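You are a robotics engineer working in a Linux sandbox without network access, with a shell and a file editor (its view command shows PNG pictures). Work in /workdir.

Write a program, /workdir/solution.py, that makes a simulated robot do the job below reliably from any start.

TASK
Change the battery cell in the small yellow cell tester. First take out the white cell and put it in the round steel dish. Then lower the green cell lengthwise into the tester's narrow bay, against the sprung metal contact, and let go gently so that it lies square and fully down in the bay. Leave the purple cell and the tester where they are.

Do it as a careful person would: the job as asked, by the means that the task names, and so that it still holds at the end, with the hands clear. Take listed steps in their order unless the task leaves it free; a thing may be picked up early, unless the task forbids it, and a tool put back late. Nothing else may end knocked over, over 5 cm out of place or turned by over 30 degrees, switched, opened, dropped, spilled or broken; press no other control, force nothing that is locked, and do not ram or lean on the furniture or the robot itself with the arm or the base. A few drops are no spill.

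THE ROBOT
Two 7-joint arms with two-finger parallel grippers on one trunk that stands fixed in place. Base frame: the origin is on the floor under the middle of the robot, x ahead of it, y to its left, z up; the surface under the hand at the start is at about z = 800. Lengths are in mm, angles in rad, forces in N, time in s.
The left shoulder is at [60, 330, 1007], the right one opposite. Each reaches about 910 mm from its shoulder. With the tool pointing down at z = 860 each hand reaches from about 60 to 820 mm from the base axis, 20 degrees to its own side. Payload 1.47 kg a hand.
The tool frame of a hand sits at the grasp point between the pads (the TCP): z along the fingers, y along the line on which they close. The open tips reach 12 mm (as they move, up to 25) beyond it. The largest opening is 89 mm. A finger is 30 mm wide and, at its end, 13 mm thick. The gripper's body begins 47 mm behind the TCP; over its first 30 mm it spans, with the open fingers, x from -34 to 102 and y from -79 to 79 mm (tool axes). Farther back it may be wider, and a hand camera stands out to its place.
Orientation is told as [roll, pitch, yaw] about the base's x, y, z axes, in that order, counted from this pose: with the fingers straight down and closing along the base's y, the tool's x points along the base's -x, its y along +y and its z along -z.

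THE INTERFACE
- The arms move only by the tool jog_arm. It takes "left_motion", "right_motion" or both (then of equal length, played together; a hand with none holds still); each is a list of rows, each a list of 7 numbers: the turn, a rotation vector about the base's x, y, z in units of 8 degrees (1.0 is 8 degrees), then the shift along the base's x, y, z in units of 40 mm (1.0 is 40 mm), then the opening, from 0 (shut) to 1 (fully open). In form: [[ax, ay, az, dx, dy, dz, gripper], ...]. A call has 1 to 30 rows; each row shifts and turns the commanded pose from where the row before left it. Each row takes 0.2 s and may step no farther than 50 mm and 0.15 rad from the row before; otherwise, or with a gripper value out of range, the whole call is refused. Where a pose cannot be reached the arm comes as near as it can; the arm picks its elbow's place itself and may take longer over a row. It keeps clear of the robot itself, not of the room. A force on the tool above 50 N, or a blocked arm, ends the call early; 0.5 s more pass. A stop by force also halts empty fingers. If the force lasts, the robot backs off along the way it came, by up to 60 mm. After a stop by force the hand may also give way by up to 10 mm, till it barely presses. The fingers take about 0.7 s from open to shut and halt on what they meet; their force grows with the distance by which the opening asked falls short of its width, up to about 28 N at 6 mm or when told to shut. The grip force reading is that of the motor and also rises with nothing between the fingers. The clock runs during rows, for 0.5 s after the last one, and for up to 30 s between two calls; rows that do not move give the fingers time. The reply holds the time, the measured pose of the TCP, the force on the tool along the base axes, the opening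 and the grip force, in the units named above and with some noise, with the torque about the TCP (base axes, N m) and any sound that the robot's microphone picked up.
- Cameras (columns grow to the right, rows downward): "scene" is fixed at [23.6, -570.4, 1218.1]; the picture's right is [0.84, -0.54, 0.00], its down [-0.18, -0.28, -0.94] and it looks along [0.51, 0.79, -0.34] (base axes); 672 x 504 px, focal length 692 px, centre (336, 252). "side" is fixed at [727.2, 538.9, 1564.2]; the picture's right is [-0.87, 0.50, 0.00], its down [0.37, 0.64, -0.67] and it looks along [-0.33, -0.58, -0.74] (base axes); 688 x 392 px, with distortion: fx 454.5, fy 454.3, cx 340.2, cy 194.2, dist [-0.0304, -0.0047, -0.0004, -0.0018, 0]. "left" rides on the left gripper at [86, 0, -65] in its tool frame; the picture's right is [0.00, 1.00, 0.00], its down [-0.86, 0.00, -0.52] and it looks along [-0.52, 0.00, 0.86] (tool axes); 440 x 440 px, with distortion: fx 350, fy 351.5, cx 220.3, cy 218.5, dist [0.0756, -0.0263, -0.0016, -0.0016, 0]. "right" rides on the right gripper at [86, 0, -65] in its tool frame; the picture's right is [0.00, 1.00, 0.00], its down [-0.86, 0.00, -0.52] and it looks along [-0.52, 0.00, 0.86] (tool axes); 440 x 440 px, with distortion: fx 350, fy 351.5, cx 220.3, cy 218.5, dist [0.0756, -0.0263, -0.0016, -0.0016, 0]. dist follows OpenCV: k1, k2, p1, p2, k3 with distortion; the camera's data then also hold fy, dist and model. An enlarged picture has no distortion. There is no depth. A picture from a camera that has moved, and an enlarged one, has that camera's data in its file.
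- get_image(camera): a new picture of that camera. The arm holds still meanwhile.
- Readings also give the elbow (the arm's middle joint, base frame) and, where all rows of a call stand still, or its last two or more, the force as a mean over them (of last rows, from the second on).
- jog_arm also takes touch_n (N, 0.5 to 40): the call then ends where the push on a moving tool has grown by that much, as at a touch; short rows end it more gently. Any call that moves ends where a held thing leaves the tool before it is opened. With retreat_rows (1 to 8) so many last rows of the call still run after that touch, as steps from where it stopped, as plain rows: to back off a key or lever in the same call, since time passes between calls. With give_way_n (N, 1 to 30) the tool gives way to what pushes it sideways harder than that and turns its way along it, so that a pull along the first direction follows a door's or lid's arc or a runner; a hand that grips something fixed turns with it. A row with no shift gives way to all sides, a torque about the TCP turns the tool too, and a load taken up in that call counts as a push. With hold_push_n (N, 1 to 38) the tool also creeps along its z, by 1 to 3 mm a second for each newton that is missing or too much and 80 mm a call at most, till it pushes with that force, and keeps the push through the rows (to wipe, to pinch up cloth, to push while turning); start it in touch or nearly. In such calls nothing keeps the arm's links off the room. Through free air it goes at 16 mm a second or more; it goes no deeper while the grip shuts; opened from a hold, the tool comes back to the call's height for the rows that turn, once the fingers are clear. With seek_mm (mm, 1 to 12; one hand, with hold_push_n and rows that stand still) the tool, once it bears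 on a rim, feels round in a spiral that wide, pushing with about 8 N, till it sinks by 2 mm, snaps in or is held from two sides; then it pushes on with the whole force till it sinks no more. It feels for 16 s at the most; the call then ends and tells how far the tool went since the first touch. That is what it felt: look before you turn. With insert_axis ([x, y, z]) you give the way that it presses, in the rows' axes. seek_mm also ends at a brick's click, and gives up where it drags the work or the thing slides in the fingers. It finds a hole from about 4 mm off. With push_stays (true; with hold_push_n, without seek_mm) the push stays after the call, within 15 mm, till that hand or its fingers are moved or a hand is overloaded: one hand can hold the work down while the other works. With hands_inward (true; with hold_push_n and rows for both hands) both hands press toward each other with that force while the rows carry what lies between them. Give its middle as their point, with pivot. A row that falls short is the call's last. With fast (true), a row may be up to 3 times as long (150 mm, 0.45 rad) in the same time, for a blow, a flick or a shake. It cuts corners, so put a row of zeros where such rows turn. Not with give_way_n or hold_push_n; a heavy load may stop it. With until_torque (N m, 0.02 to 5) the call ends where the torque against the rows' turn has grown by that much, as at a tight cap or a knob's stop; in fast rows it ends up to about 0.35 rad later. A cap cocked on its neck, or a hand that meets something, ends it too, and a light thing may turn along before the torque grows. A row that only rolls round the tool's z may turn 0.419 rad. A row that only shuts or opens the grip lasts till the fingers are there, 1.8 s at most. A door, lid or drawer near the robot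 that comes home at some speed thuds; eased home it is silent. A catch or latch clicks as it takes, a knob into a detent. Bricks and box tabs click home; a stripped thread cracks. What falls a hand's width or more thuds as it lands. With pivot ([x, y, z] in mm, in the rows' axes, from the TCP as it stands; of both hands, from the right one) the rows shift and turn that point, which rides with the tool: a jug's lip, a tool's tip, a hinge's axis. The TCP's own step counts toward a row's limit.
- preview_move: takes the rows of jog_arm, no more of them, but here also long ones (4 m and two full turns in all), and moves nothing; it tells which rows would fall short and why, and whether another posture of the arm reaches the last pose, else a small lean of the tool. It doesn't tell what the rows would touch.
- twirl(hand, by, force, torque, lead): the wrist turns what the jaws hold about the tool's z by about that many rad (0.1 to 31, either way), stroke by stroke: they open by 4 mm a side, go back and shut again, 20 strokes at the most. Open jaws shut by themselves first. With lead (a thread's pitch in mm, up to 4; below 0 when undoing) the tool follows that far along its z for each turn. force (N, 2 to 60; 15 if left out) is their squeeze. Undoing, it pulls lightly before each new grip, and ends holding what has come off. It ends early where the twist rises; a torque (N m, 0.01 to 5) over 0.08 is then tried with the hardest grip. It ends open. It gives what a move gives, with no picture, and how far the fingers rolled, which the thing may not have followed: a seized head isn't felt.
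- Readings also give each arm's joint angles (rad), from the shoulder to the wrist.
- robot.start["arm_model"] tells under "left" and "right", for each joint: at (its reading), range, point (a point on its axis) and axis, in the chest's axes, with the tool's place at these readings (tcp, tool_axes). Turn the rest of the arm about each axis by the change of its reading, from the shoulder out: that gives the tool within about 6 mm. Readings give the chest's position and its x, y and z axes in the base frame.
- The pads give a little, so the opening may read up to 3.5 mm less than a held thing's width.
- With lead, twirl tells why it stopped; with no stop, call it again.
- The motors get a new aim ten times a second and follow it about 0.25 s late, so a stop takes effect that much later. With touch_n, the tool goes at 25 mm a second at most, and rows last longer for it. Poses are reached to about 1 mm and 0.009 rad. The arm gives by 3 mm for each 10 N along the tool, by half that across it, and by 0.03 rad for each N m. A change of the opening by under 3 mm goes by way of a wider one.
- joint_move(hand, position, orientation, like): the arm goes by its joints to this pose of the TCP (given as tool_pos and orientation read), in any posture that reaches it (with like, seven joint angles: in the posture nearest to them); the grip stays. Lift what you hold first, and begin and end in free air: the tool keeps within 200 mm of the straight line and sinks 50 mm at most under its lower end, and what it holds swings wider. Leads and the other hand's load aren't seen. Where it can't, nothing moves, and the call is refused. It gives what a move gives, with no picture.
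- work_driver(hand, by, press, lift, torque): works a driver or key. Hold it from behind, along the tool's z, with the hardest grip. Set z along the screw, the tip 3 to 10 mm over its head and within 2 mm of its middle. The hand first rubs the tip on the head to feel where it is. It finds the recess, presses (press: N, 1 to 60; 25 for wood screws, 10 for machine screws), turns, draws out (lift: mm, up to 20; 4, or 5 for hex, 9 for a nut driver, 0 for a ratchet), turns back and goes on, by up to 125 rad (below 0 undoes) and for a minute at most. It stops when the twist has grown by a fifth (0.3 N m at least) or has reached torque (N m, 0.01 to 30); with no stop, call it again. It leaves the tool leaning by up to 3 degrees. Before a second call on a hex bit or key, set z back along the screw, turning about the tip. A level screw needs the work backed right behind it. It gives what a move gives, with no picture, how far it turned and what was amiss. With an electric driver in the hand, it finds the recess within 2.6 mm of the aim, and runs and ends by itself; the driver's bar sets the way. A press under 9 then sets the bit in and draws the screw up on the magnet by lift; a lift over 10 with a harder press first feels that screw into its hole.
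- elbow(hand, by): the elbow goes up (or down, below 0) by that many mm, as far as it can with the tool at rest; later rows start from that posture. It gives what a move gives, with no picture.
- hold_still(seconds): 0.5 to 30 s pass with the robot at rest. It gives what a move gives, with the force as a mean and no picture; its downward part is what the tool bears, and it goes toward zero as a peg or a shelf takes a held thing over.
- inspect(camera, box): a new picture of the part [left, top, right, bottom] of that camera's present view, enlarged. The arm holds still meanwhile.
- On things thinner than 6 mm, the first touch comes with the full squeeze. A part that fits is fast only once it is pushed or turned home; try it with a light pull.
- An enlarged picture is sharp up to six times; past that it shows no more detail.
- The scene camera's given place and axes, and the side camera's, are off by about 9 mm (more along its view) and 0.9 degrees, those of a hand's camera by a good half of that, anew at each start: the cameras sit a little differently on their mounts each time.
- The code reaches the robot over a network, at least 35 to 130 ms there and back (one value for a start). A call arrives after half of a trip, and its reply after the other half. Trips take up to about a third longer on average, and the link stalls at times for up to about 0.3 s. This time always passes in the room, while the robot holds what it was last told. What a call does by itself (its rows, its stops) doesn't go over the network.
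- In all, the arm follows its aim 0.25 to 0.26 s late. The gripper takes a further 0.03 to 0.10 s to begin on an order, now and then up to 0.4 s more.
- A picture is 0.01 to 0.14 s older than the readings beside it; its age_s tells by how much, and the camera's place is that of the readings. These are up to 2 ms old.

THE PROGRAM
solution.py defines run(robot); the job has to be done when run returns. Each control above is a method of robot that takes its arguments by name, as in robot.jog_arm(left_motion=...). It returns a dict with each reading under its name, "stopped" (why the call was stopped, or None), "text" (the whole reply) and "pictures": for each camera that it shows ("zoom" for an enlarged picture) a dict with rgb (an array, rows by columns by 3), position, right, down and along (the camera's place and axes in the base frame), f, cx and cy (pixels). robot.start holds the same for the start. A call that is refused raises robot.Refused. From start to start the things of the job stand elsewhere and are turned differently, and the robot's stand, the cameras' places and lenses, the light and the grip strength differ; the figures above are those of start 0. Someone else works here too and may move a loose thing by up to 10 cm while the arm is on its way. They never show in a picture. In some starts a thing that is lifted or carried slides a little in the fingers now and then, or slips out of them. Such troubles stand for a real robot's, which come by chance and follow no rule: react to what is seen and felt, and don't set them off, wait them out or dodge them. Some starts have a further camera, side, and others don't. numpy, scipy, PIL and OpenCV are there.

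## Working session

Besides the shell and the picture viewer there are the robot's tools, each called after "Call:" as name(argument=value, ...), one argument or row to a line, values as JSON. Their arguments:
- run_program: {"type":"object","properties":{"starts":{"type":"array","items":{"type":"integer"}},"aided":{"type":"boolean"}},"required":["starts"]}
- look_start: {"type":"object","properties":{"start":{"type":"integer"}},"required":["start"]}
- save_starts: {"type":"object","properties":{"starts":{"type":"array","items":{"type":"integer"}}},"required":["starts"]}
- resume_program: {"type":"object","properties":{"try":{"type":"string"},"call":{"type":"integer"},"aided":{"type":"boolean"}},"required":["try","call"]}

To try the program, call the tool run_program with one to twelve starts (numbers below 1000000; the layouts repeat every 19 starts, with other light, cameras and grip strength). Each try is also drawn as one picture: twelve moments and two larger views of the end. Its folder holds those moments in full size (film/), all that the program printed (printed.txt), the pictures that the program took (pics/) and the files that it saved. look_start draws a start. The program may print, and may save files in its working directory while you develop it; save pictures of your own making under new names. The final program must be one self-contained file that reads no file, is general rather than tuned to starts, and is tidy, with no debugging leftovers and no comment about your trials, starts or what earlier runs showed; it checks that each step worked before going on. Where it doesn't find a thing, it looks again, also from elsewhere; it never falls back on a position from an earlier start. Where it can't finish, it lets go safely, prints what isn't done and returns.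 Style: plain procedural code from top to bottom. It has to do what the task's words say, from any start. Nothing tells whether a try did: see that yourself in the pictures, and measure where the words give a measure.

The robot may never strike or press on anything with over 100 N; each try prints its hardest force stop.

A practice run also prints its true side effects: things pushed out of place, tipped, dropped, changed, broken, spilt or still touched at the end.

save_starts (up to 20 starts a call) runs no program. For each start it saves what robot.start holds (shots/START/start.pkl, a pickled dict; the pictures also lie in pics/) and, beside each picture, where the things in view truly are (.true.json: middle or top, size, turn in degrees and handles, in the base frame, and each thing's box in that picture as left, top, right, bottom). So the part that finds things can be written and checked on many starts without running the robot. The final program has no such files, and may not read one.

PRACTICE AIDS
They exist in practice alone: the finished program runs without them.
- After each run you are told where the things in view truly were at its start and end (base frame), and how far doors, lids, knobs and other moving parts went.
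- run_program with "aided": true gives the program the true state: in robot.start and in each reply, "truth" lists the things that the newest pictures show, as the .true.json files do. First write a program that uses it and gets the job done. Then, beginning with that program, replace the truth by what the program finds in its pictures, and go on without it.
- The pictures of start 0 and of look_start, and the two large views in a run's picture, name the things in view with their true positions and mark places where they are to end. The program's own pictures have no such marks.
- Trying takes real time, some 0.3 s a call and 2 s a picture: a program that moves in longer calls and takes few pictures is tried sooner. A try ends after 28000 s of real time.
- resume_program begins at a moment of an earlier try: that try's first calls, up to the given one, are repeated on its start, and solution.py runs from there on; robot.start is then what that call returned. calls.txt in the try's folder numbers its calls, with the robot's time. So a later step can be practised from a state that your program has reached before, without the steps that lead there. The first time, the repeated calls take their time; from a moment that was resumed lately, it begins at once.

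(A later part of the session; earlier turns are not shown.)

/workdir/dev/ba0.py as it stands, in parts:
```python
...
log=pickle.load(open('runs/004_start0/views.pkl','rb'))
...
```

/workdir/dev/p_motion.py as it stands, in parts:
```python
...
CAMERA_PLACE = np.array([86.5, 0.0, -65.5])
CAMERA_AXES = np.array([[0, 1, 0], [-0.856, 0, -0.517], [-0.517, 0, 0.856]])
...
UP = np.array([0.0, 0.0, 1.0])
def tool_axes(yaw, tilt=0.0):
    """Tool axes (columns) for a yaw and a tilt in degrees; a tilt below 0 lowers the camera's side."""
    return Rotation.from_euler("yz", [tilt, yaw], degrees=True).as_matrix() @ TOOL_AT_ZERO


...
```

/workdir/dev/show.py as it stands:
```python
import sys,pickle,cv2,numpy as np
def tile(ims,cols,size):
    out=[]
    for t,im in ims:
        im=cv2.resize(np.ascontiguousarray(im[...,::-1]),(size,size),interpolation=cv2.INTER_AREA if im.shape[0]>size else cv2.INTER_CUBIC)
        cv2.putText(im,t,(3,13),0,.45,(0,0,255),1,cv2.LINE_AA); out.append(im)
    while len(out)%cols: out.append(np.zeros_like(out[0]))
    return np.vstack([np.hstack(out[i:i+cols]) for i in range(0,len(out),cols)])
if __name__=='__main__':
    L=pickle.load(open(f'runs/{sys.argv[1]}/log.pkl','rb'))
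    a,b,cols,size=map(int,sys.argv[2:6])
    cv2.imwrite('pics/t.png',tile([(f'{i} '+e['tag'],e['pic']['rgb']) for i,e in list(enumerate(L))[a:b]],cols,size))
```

```bash
cd /workdir && cat > dev/kin.py <<'EOF'
import pickle,json,glob,numpy as np
from scipy.spatial.transform import Rotation as Ro
from scipy.optimize import least_squares
exec(open('/workdir/dev/p_motion.py').read())
s=pickle.load(open('/workdir/shots/18/start.pkl','rb')); M=s['arm_model']['left']
at=np.array(M['at']);pt=np.array(M['point']);ax=np.array(M['axis']);ax/=np.linalg.norm(ax,axis=1)[:,None];rg=np.array(M['range'])
def fk(q):
    R=np.eye(3);t=np.zeros(3)
    for i in range(7):
        Ri=Ro.from_rotvec(ax[i]*(q[i]-at[i])).as_matrix(); ti=pt[i]-Ri@pt[i]
        t=R@ti+t; R=R@Ri
    return R@M['tcp']+t+[0,0,1007],R@np.array(M['tool_axes']).T
def ik(p,R,q0=np.array([.4,.5,-.2,1.6,.1,1.1,-1.4])):
    def res(q):
        a,b=fk(q); return np.r_[a-p,200*Ro.from_matrix(b@R.T).as_rotvec(),.3*(q[2]+.2)]
    r=least_squares(res,q0,bounds=(rg[:,0],rg[:,1])); return r.x,np.linalg.norm(r.fun[:6])
if __name__=='__main__':
    np.set_printoptions(precision=2,suppress=True,linewidth=200)
    print(fk([0.405, 0.51, -0.195, 1.613, 0.115, 1.025, -1.407])[0],fk([0.332, 1.194, -0.333, 0.37, 0.243, 1.714, -0.49])[0])
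    print(np.diff(np.vstack([pt,M['tcp']]),axis=0), np.linalg.norm(np.diff(np.vstack([pt,M['tcp']]),axis=0),axis=1))
    for n in range(19):
        T={}
        for f in glob.glob(f'/workdir/shots/{n}/pics/*.true.json'):
            j=json.load(open(f)); j=j if isinstance(j,list) else j.get('things',j)
            for t in j: T[t['name']]=t
        c=np.array(T['cell tester']['centre']); D=np.array(T['dish']['top']); G=np.array(T['green battery cell']['centre'])
        out=[]
        for p,y,t in [(c+[29,1.5,85],90,0),(c+[29,1.5,31],90,0),(c+[9,-6,56],90,-18),(D+[0,0,75],90,0)]:
            q,e=ik(p,tool_axes(y,t)); out+=[q[3],e]
        print(n,c,D,G,np.array(out))
EOF
python3 dev/kin.py
```

```text
[639.08 183.79 880.66] [717.22 162.8  897.71]
[[   0.     0.     0. ]
 [ -74.9  176.6  221.4]
 [  34.8  -24.    31. ]
 [ 248.2 -208.3  135.4]
 [   0.     0.     0. ]
 [  54.8  -52.8  -97. ]
 [   0.     0.  -149.8]] [  0.   292.94  52.42 351.18   0.   123.29 149.8 ]
0 [660. 170. 814.] [360. -51. 814.] [570. 121. 807.] [1.27 0.   1.34 0.   1.26 0.   2.11 0.  ]Traceback (most recent call last):
  File "/workdir/dev/kin.py", line 26, in <module>
    c=np.array(T['cell tester']['centre']); D=np.array(T['dish']['top']); G=np.array(T['green battery cell']['centre'])
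               ~^^^^^^^^^^^^^^^
KeyError: 'cell tester'
```

```bash
cd /workdir && sed -i "s/c=np.array(T\['cell tester'\]\['centre'\]);/c=np.array(T['tester bay']['top'])-[9,1.5,2];/" dev/kin.py && python3 dev/kin.py | tail -19
```

```text
0 [660.  169.5 814. ] [360. -51. 814.] [570. 121. 807.] [1.26 0.   1.34 0.   1.26 0.   2.11 0.  ]
1 [710.  219.5 814. ] [507. -52. 814.] [627. 165. 807.] [0.92 0.   1.02 0.   1.   0.   1.64 0.  ]
2 [710.  219.5 814. ] [408.  56. 814.] [627. 162. 807.] [0.92 0.   1.02 0.   1.   0.   2.27 0.  ]
3 [660.  169.5 814. ] [482. -91. 814.] [478. 102. 807.] [1.26 0.   1.34 0.   1.26 0.   1.6  0.  ]
4 [660.  169.5 814. ] [ 455. -116.  814.] [565.  81. 807.] [1.26 0.   1.34 0.   1.26 0.   1.6  0.  ]
5 [660.  170.5 814. ] [338. -69. 814.] [552. 133. 807.] [1.27 0.   1.34 0.   1.26 0.   2.1  0.  ]
6 [710.  219.5 814. ] [528. -62. 814.] [629. 185. 807.] [0.92 0.   1.02 0.   1.   0.   1.52 0.  ]
7 [660.  169.5 814. ] [ 499. -102.  814.] [569. 109. 807.] [1.26 0.   1.34 0.   1.26 0.   1.49 0.  ]
8 [660.  169.5 814. ] [379.  20. 814.] [555.  79. 807.] [1.26 0.   1.34 0.   1.26 0.   2.26 0.  ]
9 [660.  119.5 814. ] [439. -63. 814.] [581.  37. 807.] [1.16 0.   1.24 0.   1.1  0.   1.85 0.  ]
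10 [710.  170.5 814. ] [560. -14. 814.] [605. 137. 807.] [0.79 0.   0.92 0.   0.81 0.   1.54 0.  ]
11 [660.  119.5 814. ] [314. -83. 814.] [477.  71. 807.] [1.16 0.   1.24 0.   1.1  0.   2.11 0.  ]
12 [660.  169.5 814. ] [ 353. -103.  814.] [552.  81. 807.] [1.26 0.   1.34 0.   1.26 0.   1.95 0.  ]
13 [710.  220.5 814. ] [558. -56. 814.] [543. 142. 807.] [0.92 0.   1.03 0.   1.01 0.   1.41 0.  ]
14 [660.  169.5 814. ] [496. -34. 814.] [470.  82. 807.] [1.26 0.   1.34 0.   1.26 0.   1.74 0.  ]
15 [660.  119.5 814. ] [470. -84. 814.] [547.  51. 807.] [1.16 0.   1.24 0.   1.1  0.   1.67 0.  ]
16 [710.  119.5 814. ] [ 523. -141.  814.] [561. 105. 807.] [0.4  0.33 0.73 0.   0.4  3.38 1.19 0.  ]
17 [660.  169.5 814. ] [493. -61. 814.] [473.  68. 807.] [1.26 0.   1.34 0.   1.26 0.   1.67 0.  ]
18 [710.  219.5 814. ] [377.  60. 814.] [642. 116. 807.] [0.92 0.   1.02 0.   1.   0.   2.36 0.  ]
```

```bash
cd /workdir && cat > dev/showtag.py <<'EOF'
import sys,pickle,cv2,glob,numpy as np
sys.path.insert(0,'/workdir/dev')
from show import tile
runs=sys.argv[1].split(','); tags=sys.argv[2].split(','); cols,size=int(sys.argv[3]),int(sys.argv[4])
fs=[f for r in runs for f in sorted(glob.glob(f'runs/{r}/log.pkl'))]
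Ls=[(f.split('/')[1],pickle.load(open(f,'rb'))) for f in fs]
ims=[]
for t in tags:
    for n,L in Ls:
        e=[e for e in L if e['tag']==t]
        ims.append((n[9:]+' '+t,e[0]['pic']['rgb'] if e else np.zeros((440,440,3),np.uint8)))
cv2.imwrite('pics/t.png',tile(ims,cols,size))
EOF
python3 dev/showtag.py '008_start[1-5],010_start[7-9],010_start11' survey,dish_done,white_above,green_carried 9 215
```

```text
(no output)
```

View /workdir/pics/t.png

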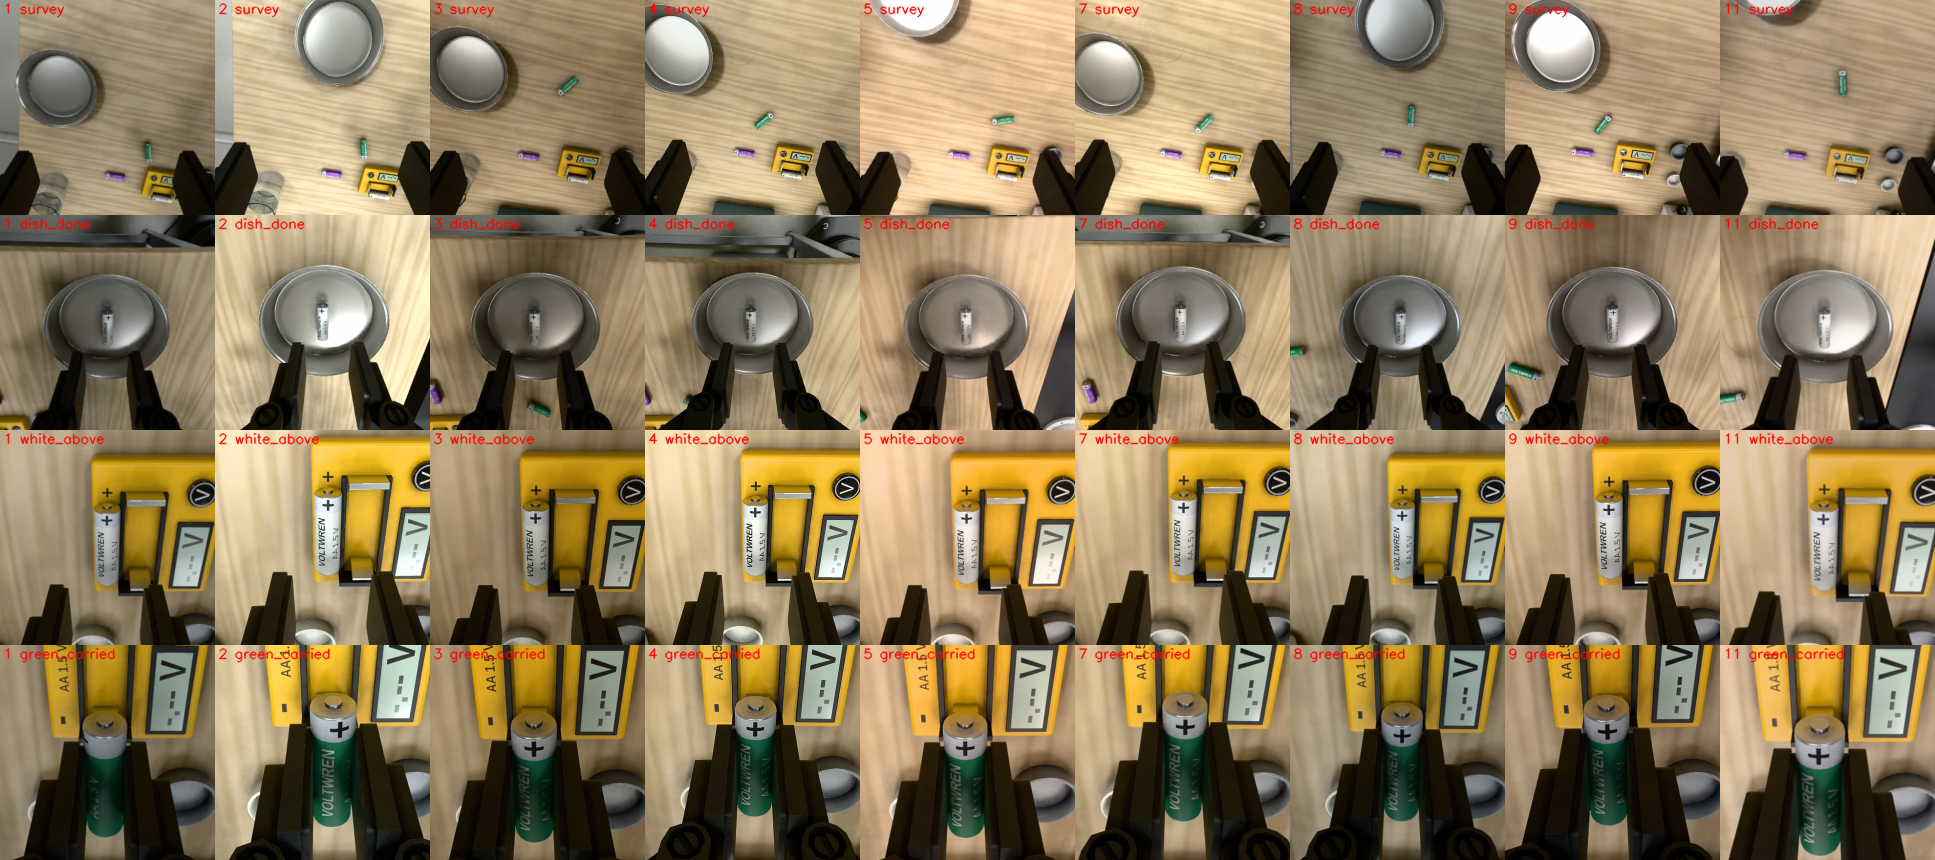

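```bash
cd /workdir && cat dev/ba0.py | head -70; echo ------; cat dev/ba2.py; python3 - <<'EOF'
import pickle,glob,numpy as np
exec(open('dev/p_motion.py').read())
np.set_printoptions(precision=3,suppress=True,linewidth=200)
for f in sorted(glob.glob('runs/0*/log.pkl')):
    L=pickle.load(open(f,'rb')); A=[];P=[]
    for e in L:
        p,R=e['pose'];c=e['pic']
        A.append(Rotation.from_matrix(CAMERA_AXES.T@np.array([c['right'],c['down'],c['along']])@R).as_rotvec()*1000);P.append(R.T@(c['position']-p))
    print(f,np.mean(A,0),np.std(A,0),np.mean(P,0),np.std(P,0),L[0]['pic']['f'],L[0]['pic']['cx'],L[0]['pic']['cy'])
print(c['right'],c['position'],c.keys())
EOF
```

```text
import sys; sys.path.insert(0,'dev')
from lib0 import *
from scipy.optimize import least_squares
from scipy.ndimage import map_coordinates, gaussian_filter
log=pickle.load(open('runs/004_start0/views.pkl','rb'))
def corr(z,r,m):
    p,R=pose(r); Q=R@Rot.from_rotvec(m[3:]).as_matrix()@R.T
    c=dict(z); c['position']=z['position']+R@m[:3]
    for k in('right','down','along'): c[k]=Q@z[k]
    return c
def lcd(z):
    im=z['rgb'].astype(np.float32); V=im.max(2)
    m=((im[...,1]>im[...,0]-4)&(V>90)).astype(np.uint8)
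    n,l,st,_=cv2.connectedComponentsWithStats(m)
    u=project(z,[[637.5,185,816.5]])[0]
    best=None
    for i in range(1,n):
        if st[i,4]<1500: continue
        ys,xs=np.nonzero(l==i); d=np.hypot(xs.mean()-u[0],ys.mean()-u[1])
        if best is None or d<best[0]: best=(d,np.stack([xs,ys],1))
    h=cv2.convexHull(best[1].astype(np.int32)); q=cv2.approxPolyDP(h,6,True)[:,0].astype(float)
    assert len(q)==4,len(q)
    G=gaussian_filter(im[...,1],0.7); cen=q.mean(0); L=[]
    for i in range(4):
        a,b=q[i],q[(i+1)%4]; t=(b-a)/np.linalg.norm(b-a); nn=np.array([-t[1],t[0]])
        if nn@(a-cen)<0: nn=-nn
        pts=[]; s=np.arange(-4,4.01,0.25)
        for f in np.linspace(0.12,0.88,30):
            P=a+f*(b-a)+s[:,None]*nn; v=map_coordinates(G,P.T[::-1],order=3); g=-np.gradient(v); g=np.clip(g-0.3*g.max(),0,None)
            pts.append(a+f*(b-a)+(g@s)/g.sum()*nn)
        vx,vy,x0,y0=cv2.fitLine(np.array(pts,np.float32),cv2.DIST_HUBER,0,.01,.01).ravel(); L.append([-vy,vx,vy*x0-vx*y0])
    C=np.array([np.cross(L[i-1],L[i]) for i in range(4)]); C=C[:,:2]/C[:,2:]
    mod=project(z,np.array([637.5,185,816.5])+np.array([[-8,-21,0],[-8,21,0],[8,21,0],[8,-21,0]]))
    mod+=C.mean(0)-mod.mean(0)
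    return C[[np.argmin(np.linalg.norm(C-m,axis=1)) for m in mod]]
obs=[lcd(z) for r,q,z in log]
def model(x): return x[6:9]+np.array([[-1,-1,0],[-1,1,0],[1,1,0],[1,-1,0]])*np.array([x[10]/2,x[11]/2,0])@Rot.from_euler('z',x[9]).as_matrix().T
def res(x): return np.concatenate([(project(corr(z,r,x[:6]),model(x))-o-x[12:14]).ravel() for (r,q,z),o in zip(log,obs)]+[x[12:14]*1e-3])
s=least_squares(res,np.r_[np.zeros(6),637.5,185,816.5,0,16,42,0,0],x_scale='jac')
np.set_printoptions(suppress=True,precision=3,linewidth=150)
if __name__=='__main__':
    print(s.x); print(s.fun[:-2].reshape(-1,8)); print(np.sqrt(np.diag(np.linalg.inv(s.jac.T@s.jac)))*s.fun.std())
    for r,q,z in log:
        p,R=pose(r); print(R.T@(q['position']-p), R.T@q['along'], z['f'],z['cx'],z['cy'],z['rgb'].shape, np.abs(z['along']-q['along']).max())
------
from ba0 import *
import ba0
M0=np.array([[0,1,0],[-0.856,0,-0.517],[-0.517,0,0.856]]); u,_,v=np.linalg.svd(M0); M0=u@v
def camA(z,r,m):
    p,R=pose(r); Q=R@Rot.from_rotvec(m[3:]).as_matrix()
    c=dict(z); c['position']=p+R@(np.array([86,0,-65])+m[:3])
    c['right'],c['down'],c['along']=M0@Q.T
    return c
def camB(z,r,m):
    p,_=pose(r); u,_,v=np.linalg.svd(np.array([z['right'],z['down'],z['along']]).T@M0); R=u@v; Q=R@Rot.from_rotvec(m[3:]).as_matrix()
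    c=dict(z); c['position']=p+R@(np.array([86,0,-65])+m[:3])
    c['right'],c['down'],c['along']=M0@Q.T
    return c
for cam in (corr,camA,camB):
    def res(x): return np.concatenate([(project(cam(z,r,x[:6]),model(x))-o-x[12:14]).ravel() for (r,q,z),o in zip(log,obs)]+[(x[12:14]+0.5)*1])
    s2=least_squares(res,np.r_[np.zeros(6),637.5,185,816.5,0,16,42,0,0],x_scale='jac')
    print(cam.__name__,s2.x,s2.fun.std()); print('   ',np.sqrt(np.diag(np.linalg.inv(s2.jac.T@s2.jac)))*s2.fun.std())
if __name__=='__main__':
  for r,q,z in log:
    p,R=pose(r); u,_,v=np.linalg.svd(np.array([z['right'],z['down'],z['along']]).T@M0); Rc=u@v
    print(Rot.from_matrix(Rc@R.T).as_rotvec()*1e3, z['position']-p-Rc@np.array([86.5,0,-65]))
runs/008_start1/log.pkl [ 0.361  1.34  -0.439] [1.398 1.626 0.652] [ 86.377  -0.497 -65.628] [0.525 0.886 0.122] 350.0 220.3 218.5
runs/008_start2/log.pkl [0.612 0.203 0.928] [1.158 0.792 0.482] [ 86.296  -0.45  -65.437] [0.476 0.688 0.167] 350.0 220.3 218.5
runs/008_start3/log.pkl [ 1.176 -0.878 -0.502] [1.113 0.933 0.737] [ 85.496   0.205 -65.593] [0.452 0.486 0.161] 350.0 220.3 218.5
runs/008_start4/log.pkl [-0.165  0.208 -0.347] [0.653 0.762 0.593] [ 86.018  -0.437 -65.486] [0.336 0.619 0.12 ] 350.0 220.3 218.5
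runs/008_start5/log.pkl [0.041 0.703 0.636] [0.602 0.599 0.649] [ 86.4     0.792 -65.476] [0.389 0.312 0.128] 350.0 220.3 218.5
runs/008_start6/log.pkl [-1.868 -0.792  0.085] [0.7   0.658 0.697] [ 87.169  -0.812 -65.923] [0.212 0.199 0.168] 350.0 220.3 218.5
runs/010_start11/log.pkl [-0.273 -1.234  0.396] [1.383 0.832 0.93 ] [ 87.27    0.306 -65.9  ] [0.344 0.793 0.236] 358.6 219.6 217.9
runs/010_start6/log.pkl [-0.495 -1.61   0.345] [1.169 0.809 0.589] [ 87.279   0.291 -65.848] [0.282 0.839 0.19 ] 358.6 219.6 217.9
runs/010_start7/log.pkl [-1.372  0.025  0.14 ] [1.068 1.275 0.725] [ 85.977  -0.569 -65.445] [0.354 0.397 0.226] 358.6 219.6 217.9
runs/010_start8/log.pkl [0.134 1.094 0.256] [0.972 0.817 0.429] [ 86.341   0.821 -65.688] [0.699 0.569 0.17 ] 358.6 219.6 217.9
runs/010_start9/log.pkl [ 0.108 -0.179  0.188] [1.114 0.664 0.509] [ 86.855  -0.391 -65.759] [0.678 0.67  0.226] 358.6 219.6 217.9
[-0.173  0.985  0.003] [554.4 100.4 939.9] dict_keys(['position', 'right', 'down', 'along', 'f', 'cx', 'cy', 'age_s', 'rgb'])
```

```bash
cd /workdir && python3 dev/showtag.py '008_start[1],010_start[69],010_start11' green_shut,green_lifted,green_carried 4 440
```

```text
(no output)
```

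View /workdir/pics/t.png

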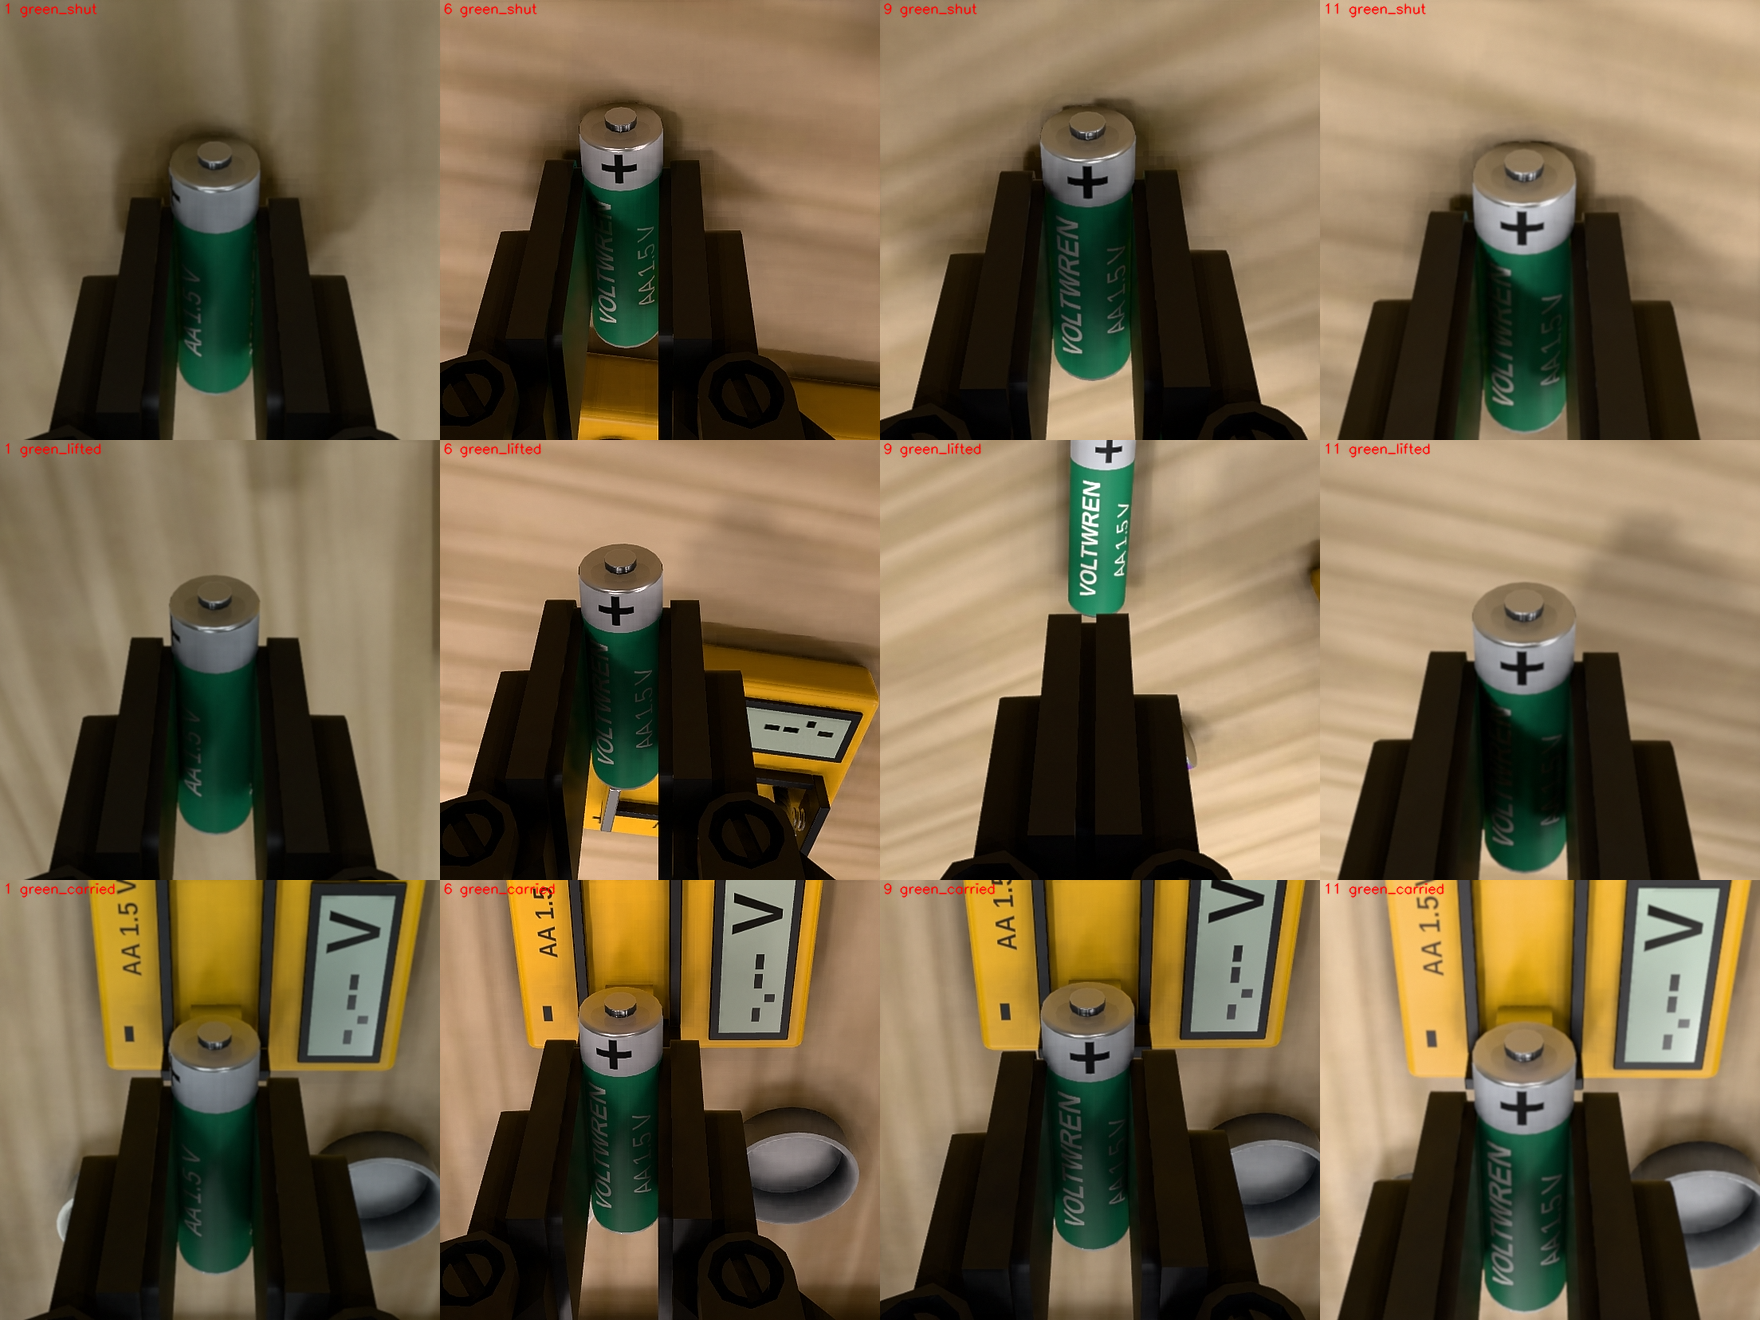

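```bash
cd /workdir && cat > dev/p_see.py <<'EOF'


def mounted(view, mount):
    """The view with its camera placed by a mount correction: shift, turn and lens scale."""
    view = SimpleNamespace(**vars(view))
    view.origin = view.place + view.axes @ (CAMERA_PLACE + mount[:3])
    view.rows = CAMERA_AXES @ (view.axes @ Rotation.from_rotvec(mount[3:6]).as_matrix()).T
    view.f = view.given_f * (1 + mount[6])
    return view


def project(view, points):
    seen = (points - view.origin) @ view.rows.T
    return view.centre + view.f * seen[..., :2] / np.maximum(seen[..., 2:], 1.0)


def on_plane(view, pixels, height):
    flat = (pixels - view.centre) / view.f
    rays = np.concatenate([flat, np.ones_like(flat[..., :1])], axis=-1) @ view.rows
    return view.origin + rays * (height - view.origin[2]) / np.minimum(rays[..., 2:], -0.05)


def edge_offsets(image, pixels, normals, reach):
    """Along each outward normal: where the image falls most steeply, and how steeply."""
    steps = np.arange(-reach, reach + 0.1, 0.25)
    probes = pixels[:, None] + steps[:, None] * normals[:, None]
    values = map_coordinates(image, [probes[..., 1], probes[..., 0]], order=1, mode="nearest")
    fall = -np.gradient(values, 0.25, axis=1)
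    strength = fall.max(axis=1)
    near = np.abs(steps - steps[fall.argmax(axis=1), None]) < 2.5
    weights = np.clip(fall - 0.4 * strength[:, None], 0, None) * near + 1e-9
    return weights @ steps / weights.sum(axis=1), strength


def blobs(mask, least):
    """Pixel lists of the mask's connected parts, largest first."""
    count, labels, stats, _ = cv2.connectedComponentsWithStats(mask.astype(np.uint8), connectivity=4)
    order = 1 + np.argsort(-stats[1:, cv2.CC_STAT_AREA])
    return [np.argwhere(labels == k)[:, ::-1] for k in order if stats[k, cv2.CC_STAT_AREA] >= least]


def footprint(view, pixels, height):
    """Middle, length, width and direction of the rectangle that pixels cover on a level plane."""
    outline = on_plane(view, cv2.convexHull(pixels.astype(np.int32))[:, 0].astype(float), height)
    middle, (length, width), angle = cv2.minAreaRect(outline[:, :2].astype(np.float32))
    if length < width:
        length, width, angle = width, length, angle + 90
    return np.r_[middle, height], length, width, angle


def heading(yaw):
    return np.array([np.cos(np.radians(yaw)), np.sin(np.radians(yaw)), 0.0])


def on_tester(tester, points):
    """Base-frame places of points given across the bay, along it and above the deck."""
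    return tester[:3] + points @ np.array([heading(tester[3]), heading(tester[3] + 90), UP])


def find_case(view, deck):
    """Middle of the tester's yellow case, or None."""
    red, green, blue = np.moveaxis(view.smooth, 2, 0)
    yellow = (blue < 0.42 * green) & (green > 0.55 * red) & (green < 1.02 * red) & (red > 60)
    yellow = cv2.morphologyEx(yellow.astype(np.uint8), cv2.MORPH_CLOSE, np.ones((7, 7)))
    for pixels in blobs(yellow, 300):
        middle, length, width, _ = footprint(view, pixels, deck)
        if 55 < length < 135 and 30 < width < 115:
            return middle
    return None


def find_display(view, deck):
    """Sub-pixel corners of the tester's display and the rough tester pose that they give, or None."""
    case = find_case(view, deck)
    if case is None:
        return None
    red, green, blue = np.moveaxis(view.smooth, 2, 0)
    pale = (green > 0.9 * red) & (blue > 0.62 * green)
    for level in (110, 150, 80, 190):
        for pixels in blobs(pale & (green > level), 500):
            middle, length, width, angle = footprint(view, pixels, deck + DISPLAY[0, 2])
            if not (36 < length < 54 and 12.5 < width < 20 and 10 < np.linalg.norm(middle - case) < 42):
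                continue
            turn = angle + (90 if heading(angle + 90) @ (case - middle) > 0 else -90)
            tester = np.r_[middle[:2], deck, (turn + 180) % 360 - 180]
            sized = (DISPLAY - DISPLAY.mean(axis=0)) * [width / 16.35, length / 44.7, 1] + [0, 0, DISPLAY[0, 2]]
            corners = project(view, on_tester(tester, sized))
            for reach in (4, 2.5):
                corners, scatter = sharpen_corners(green, corners, reach)
            tester[:3] = on_tester(tester, -DISPLAY.mean(axis=0) * [1, 1, 0])
            if scatter < 0.35 and corners.min() > 3 and corners.max() < len(green) - 4:
                return corners, tester
    return None


def sharpen_corners(image, corners, reach):
    """Corners of a bright quadrangle from lines fitted to its edges, and how far the edges scatter."""
    lines, scatter = [], 0.0
    for start, end in zip(np.roll(corners, 1, axis=0), corners):
        normal = np.array([end[1] - start[1], start[0] - end[0]]) / np.linalg.norm(end - start)
        normal *= np.sign(normal @ (start - corners.mean(axis=0)))
        pixels = np.linspace(start, end, 40)[4:-4]
        offsets, _ = edge_offsets(image, pixels, np.tile(normal, (len(pixels), 1)), reach)
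        pixels = pixels + offsets[:, None] * normal
        dx, dy, x, y = cv2.fitLine(pixels.astype(np.float32), cv2.DIST_WELSCH, 0.5, 0.01, 0.01).ravel()
        lines.append([-dy, dx, dy * x - dx * y])
        scatter = max(scatter, np.percentile(np.abs((pixels - [x, y]) @ [-dy, dx]), 70))
    crossings = np.cross(lines, np.roll(lines, -1, axis=0))
    return crossings[:, :2] / crossings[:, 2:], scatter
EOF
cat > dev/off.py <<'EOF'
import pickle,glob,sys
exec(open('/workdir/dev/p_motion.py').read())
u,_,v=np.linalg.svd(CAMERA_AXES); CAMERA_AXES=u@v
DISPLAY=np.array([[-1,-1,0],[-1,1,0],[1,1,0],[1,-1,0]])*[16.35/2,44.7/2,0]+[-31.35,40.8,1.2]
exec(open('/workdir/dev/p_see.py').read())
np.set_printoptions(precision=2,suppress=True,linewidth=220)
def mk(e,mount=np.zeros(7),B=False):
    c=e['pic']; p,R=e['pose']
    if B:
        u,_,v=np.linalg.svd(np.array([c['right'],c['down'],c['along']]).T@CAMERA_AXES); R=u@v
    rgb=c['rgb'].astype(np.float32)
    return mounted(SimpleNamespace(rgb=rgb,smooth=cv2.GaussianBlur(rgb,(0,0),0.8),given_f=c['f'],centre=np.array([c['cx'],c['cy']]),place=p,axes=R),mount)
def logs(pat='0*'):
    for f in sorted(glob.glob(f'/workdir/runs/{pat}/log.pkl')):
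        if '008_start6' not in f: yield f.split('/')[-2],pickle.load(open(f,'rb'))
EOF
cat > dev/t_ba.py <<'EOF'
exec(open('/workdir/dev/off.py').read())
for n,L in logs():
  for B,freef in ((0,0),(0,1),(1,1)):
    V=[mk(e,B=B) for e in L if e['tag']=='cal']; F=[find_display(v,816) for v in V]
    ok=[(v,f) for v,f in zip(V,F) if f]
    def res(x): return np.concatenate([(project(mounted(v,x[:7]),on_tester(x[7:],DISPLAY))-f[0]).ravel() for v,f in ok]+[[x[6]*(1 if freef else 1e5)]])
    s=least_squares(res,np.r_[np.zeros(7),ok[0][1][1]],x_scale='jac')
    sd=np.sqrt(np.diag(np.linalg.inv(s.jac.T@s.jac)))*s.fun.std()
    print(n,B,len(ok),'rms %.2f'%s.fun.std(),s.x*[1,1,1,1e3,1e3,1e3,100,1,1,1,1],sd[[2,6,7,8,9]]*[1,100,1,1,1],L[0]['truth']['cell tester']['centre'])
EOF
python3 dev/t_ba.py
```

```text
008_start1 0 5 rms 0.32 [  4.83   0.22  -0.39  -0.16   1.65  -7.69  -0.   719.31 194.17 816.32   0.29] [0.21 0.   0.11 0.08 0.12] [710.0, 220.0, 814.0]
008_start1 0 5 rms 0.30 [  4.02   0.37   1.07  -0.23   1.25  -6.2   -0.91 719.28 194.15 816.36   0.21] [0.77 0.46 0.11 0.07 0.11] [710.0, 220.0, 814.0]
008_start1 1 5 rms 0.25 [  4.03   0.87   0.62   0.43   1.92  -2.25  -0.78 719.04 194.3  816.64  -0.04] [0.63 0.38 0.09 0.06 0.09] [710.0, 220.0, 814.0]
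008_start2 0 5 rms 0.34 [ -3.8   -4.09   2.15  -8.44  -4.09   1.39  -0.   719.18 194.23 816.23  -0.06] [0.23 0.   0.12 0.08 0.12] [710.0, 220.0, 814.0]
008_start2 0 5 rms 0.32 [ -4.69  -3.88   3.93  -8.35  -5.     3.34  -1.14 719.14 194.2  816.28  -0.14] [0.74 0.45 0.11 0.08 0.11] [710.0, 220.0, 814.0]
008_start2 1 5 rms 0.26 [ -4.49  -3.7    3.92  -7.86  -5.9    3.82  -1.09 719.05 194.22 816.34  -0.08] [0.6  0.37 0.09 0.06 0.09] [710.0, 220.0, 814.0]
008_start3 0 5 rms 0.29 [  2.02   1.72   1.42   2.57   7.25   2.5   -0.   669.03 144.22 816.55  -0.14] [0.19 0.   0.1  0.07 0.1 ] [660.0, 170.0, 814.0]
008_start3 0 5 rms 0.25 [  0.91   1.9    3.45   2.45   6.64   4.59  -1.29 668.99 144.2  816.6   -0.24] [0.62 0.38 0.09 0.06 0.09] [660.0, 170.0, 814.0]
008_start3 1 5 rms 0.21 [  1.02   1.55   3.44  -0.09   5.8    4.07  -1.29 668.83 144.13 816.72  -0.26] [0.51 0.31 0.08 0.05 0.08] [660.0, 170.0, 814.0]
008_start4 0 5 rms 0.26 [  5.44  -1.5  -10.05   3.57  -1.63 -10.44  -0.   669.21 144.27 816.29   0.2 ] [0.19 0.   0.1  0.07 0.1 ] [660.0, 170.0, 814.0]
008_start4 0 5 rms 0.23 [  4.34  -1.3   -7.96   3.6   -2.43  -8.58  -1.23 669.18 144.25 816.34   0.12] [0.65 0.37 0.09 0.06 0.09] [660.0, 170.0, 814.0]
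008_start4 1 5 rms 0.16 [  4.53  -1.7   -8.08   0.09  -2.97  -7.01  -1.1  669.11 144.25 816.4   -0.05] [0.46 0.26 0.06 0.04 0.06] [660.0, 170.0, 814.0]
008_start5 0 5 rms 0.18 [  5.67   1.06  -0.08  -3.96  -4.26   5.44  -0.   668.92 144.27 816.38  -0.11] [0.13 0.   0.08 0.04 0.07] [660.0, 170.0, 814.0]
008_start5 0 5 rms 0.15 [  4.74   1.21   1.58  -4.03  -4.76   6.88  -1.04 668.89 144.26 816.42  -0.18] [0.37 0.22 0.06 0.04 0.06] [660.0, 170.0, 814.0]
008_start5 1 5 rms 0.20 [  4.88   1.19   1.55  -3.57  -5.64   6.04  -0.97 668.91 144.36 816.48  -0.05] [0.51 0.3  0.08 0.05 0.07] [660.0, 170.0, 814.0]
010_start11 0 5 rms 0.20 [ -2.45   1.72  10.28   0.71   7.14  -8.59  -0.   669.32  94.37 816.5    0.13] [0.12 0.   0.07 0.05 0.07] [660.0, 120.0, 814.0]
010_start11 0 5 rms 0.16 [ -3.34   1.87  11.92   0.48   6.62  -6.78  -1.1  669.29  94.35 816.55   0.04] [0.34 0.22 0.05 0.04 0.05] [660.0, 120.0, 814.0]
010_start11 1 5 rms 0.14 [ -3.17   1.81  11.79   0.14   5.71  -7.11  -1.08 669.22  94.24 816.69   0.07] [0.3  0.19 0.05 0.03 0.05] [660.0, 120.0, 814.0]
010_start6 0 5 rms 0.22 [  6.63   6.74 -12.78  -0.67  -2.11   0.46  -0.   718.96 194.26 816.81  -0.14] [0.16 0.   0.09 0.06 0.08] [710.0, 220.0, 814.0]
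010_start6 0 5 rms 0.19 [  5.52   6.88 -10.72  -0.88  -2.92   2.13  -1.19 718.93 194.24 816.86  -0.23] [0.56 0.32 0.08 0.05 0.07] [710.0, 220.0, 814.0]
010_start6 1 5 rms 0.14 [  5.61   6.68 -10.52  -1.97  -3.77   1.8   -1.23 718.92 194.12 816.78  -0.2 ] [0.42 0.24 0.06 0.04 0.06] [710.0, 220.0, 814.0]
010_start7 0 5 rms 0.22 [ -2.31  -3.    -3.9  -14.24   7.38 -13.19  -0.   669.18 144.33 817.08  -0.03] [0.15 0.   0.08 0.06 0.08] [660.0, 170.0, 814.0]
010_start7 0 5 rms 0.20 [ -3.02  -2.84  -2.49 -14.24   6.73 -11.87  -0.87 669.16 144.31 817.11  -0.09] [0.52 0.31 0.08 0.05 0.07] [660.0, 170.0, 814.0]
010_start7 1 5 rms 0.19 [ -3.13  -3.    -2.32 -14.1    7.1  -13.49  -0.94 669.42 144.31 816.99   0.05] [0.48 0.28 0.07 0.05 0.07] [660.0, 170.0, 814.0]
010_start8 0 5 rms 0.24 [  7.48  -0.54  -8.88   9.45  -2.18   2.44  -0.   669.16 144.11 816.01  -0.21] [0.18 0.   0.09 0.06 0.09] [660.0, 170.0, 814.0]
010_start8 0 5 rms 0.23 [  6.75  -0.41  -7.52   9.54  -2.65   3.61  -0.8  669.14 144.09 816.04  -0.26] [0.66 0.38 0.09 0.06 0.09] [660.0, 170.0, 814.0]
010_start8 1 5 rms 0.24 [  6.71  -0.3   -7.73  12.37  -2.5    0.2   -0.77 669.2  144.31 816.21  -0.01] [0.7  0.4  0.09 0.06 0.1 ] [660.0, 170.0, 814.0]
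010_start9 0 5 rms 0.30 [ -2.44   2.2    0.1   -4.17   5.38   9.5   -0.   669.03  94.26 817.14  -0.09] [0.2  0.   0.11 0.07 0.1 ] [660.0, 120.0, 814.0]
010_start9 0 5 rms 0.27 [ -3.48   2.36   2.11  -4.33   4.5   11.44  -1.27 669.    94.24 817.2   -0.18] [0.64 0.39 0.1  0.06 0.1 ] [660.0, 120.0, 814.0]
010_start9 1 5 rms 0.26 [ -3.24   2.53   2.14  -4.58   3.61  13.32  -1.17 668.84  94.2  817.14  -0.26] [0.62 0.38 0.09 0.06 0.09] [660.0, 120.0, 814.0]
```

```bash
cd /workdir && cat > dev/t_ba2.py <<'EOF'
exec(open('/workdir/dev/off.py').read())
for B in (0,1):
  data=[]
  for n,L in logs():
    V=[mk(e,B=B) for e in L if e['tag']=='cal']; data.append([(v,find_display(v,816)) for v in V])
  for name,W in (('size',[1,1,1e5,1e5,1e5]),('f',[1e5,1e5,1,1e5,1e5]),('both',[1,1,1,1e5,1e5]),('all',[1,1,1,1e-3,1e-3])):
    def res(x):
        g=x[:5]; out=[g*W]; D=(DISPLAY-DISPLAY.mean(0))*[1+g[0],1+g[1],1]+DISPLAY.mean(0)
        for k,ok in enumerate(data):
            y=x[5+10*k:15+10*k]
            for v,f in ok: out.append((project(mounted(v,np.r_[y[:6],g[2]]),on_tester(y[6:],D))-f[0]+g[3:5]).ravel())
        return np.concatenate(out)
    s=least_squares(res,np.concatenate([np.zeros(5)]+[np.r_[np.zeros(6),ok[0][1][1]] for ok in data]),x_scale='jac')
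    X=s.x[5:].reshape(-1,10)
    print(B,name,'rms %.3f'%s.fun.std(),s.x[:5]*[100,100,100,1,1],'mount mean',X[:,:6].mean(0)*[1,1,1,1e3,1e3,1e3],'z',X[:,8].mean().round(2),X[:,8].std().round(2),'x',(X[:,6]%50).mean().round(2),(X[:,6]%50).std().round(2),'y',(X[:,7]%50).mean().round(2),(X[:,7]%50).std().round(2))
print([ (v.given_f,v.centre) for v,f in data[0]])
EOF
python3 dev/t_ba2.py
```

```text
0 size rms 0.228 [-1.22 -1.25  0.   -0.   -0.  ] mount mean [ 1.01  0.63 -0.22 -0.81  0.73 -1.1 ] z 816.56 0.35 x 19.4 0.12 y 44.05 0.07
0 f rms 0.238 [-0.   -0.   -1.09  0.   -0.  ] mount mean [ 1.17  0.62 -0.45 -1.59  0.8  -0.14] z 816.58 0.35 x 19.1 0.13 y 44.23 0.07
0 both rms 0.228 [-1.5  -1.54  0.32 -0.   -0.  ] mount mean [ 1.04  0.62 -0.29 -0.64  0.76 -1.43] z 816.56 0.35 x 19.47 0.12 y 44.02 0.07
0 all rms 0.224 [-1.78 -1.86  0.67 -0.82 -1.4 ] mount mean [ 1.34  0.45 -0.12  0.23  1.01 -2.57] z 816.56 0.35 x 19.55 0.12 y 43.99 0.08
1 size rms 0.203 [-1.14 -1.17  0.   -0.    0.  ] mount mean [ 1.15  0.6  -0.34 -1.18  0.29 -1.  ] z 816.62 0.27 x 19.34 0.17 y 44.08 0.08
1 f rms 0.211 [-0.   -0.   -1.05  0.    0.  ] mount mean [ 1.27  0.59 -0.51 -1.91  0.34 -0.06] z 816.64 0.27 x 19.05 0.18 y 44.24 0.07
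1 both rms 0.202 [-1.26 -1.3   0.15 -0.    0.  ] mount mean [ 1.16  0.6  -0.37 -1.1   0.31 -1.15] z 816.62 0.27 x 19.37 0.17 y 44.06 0.08
1 all rms 0.202 [-1.39 -1.42  0.28 -1.24  0.26] mount mean [ 1.14  0.27 -0.42  0.08  0.31 -2.9 ] z 816.59 0.27 x 19.46 0.17 y 44.06 0.08
[(1003.7, array([220.5, 218.2])), (607.3, array([221.7, 218.7])), (611.9, array([225.2, 220.4])), (612.0, array([223.4, 215.3])), (578.5, array([220.8, 219.5]))]
```

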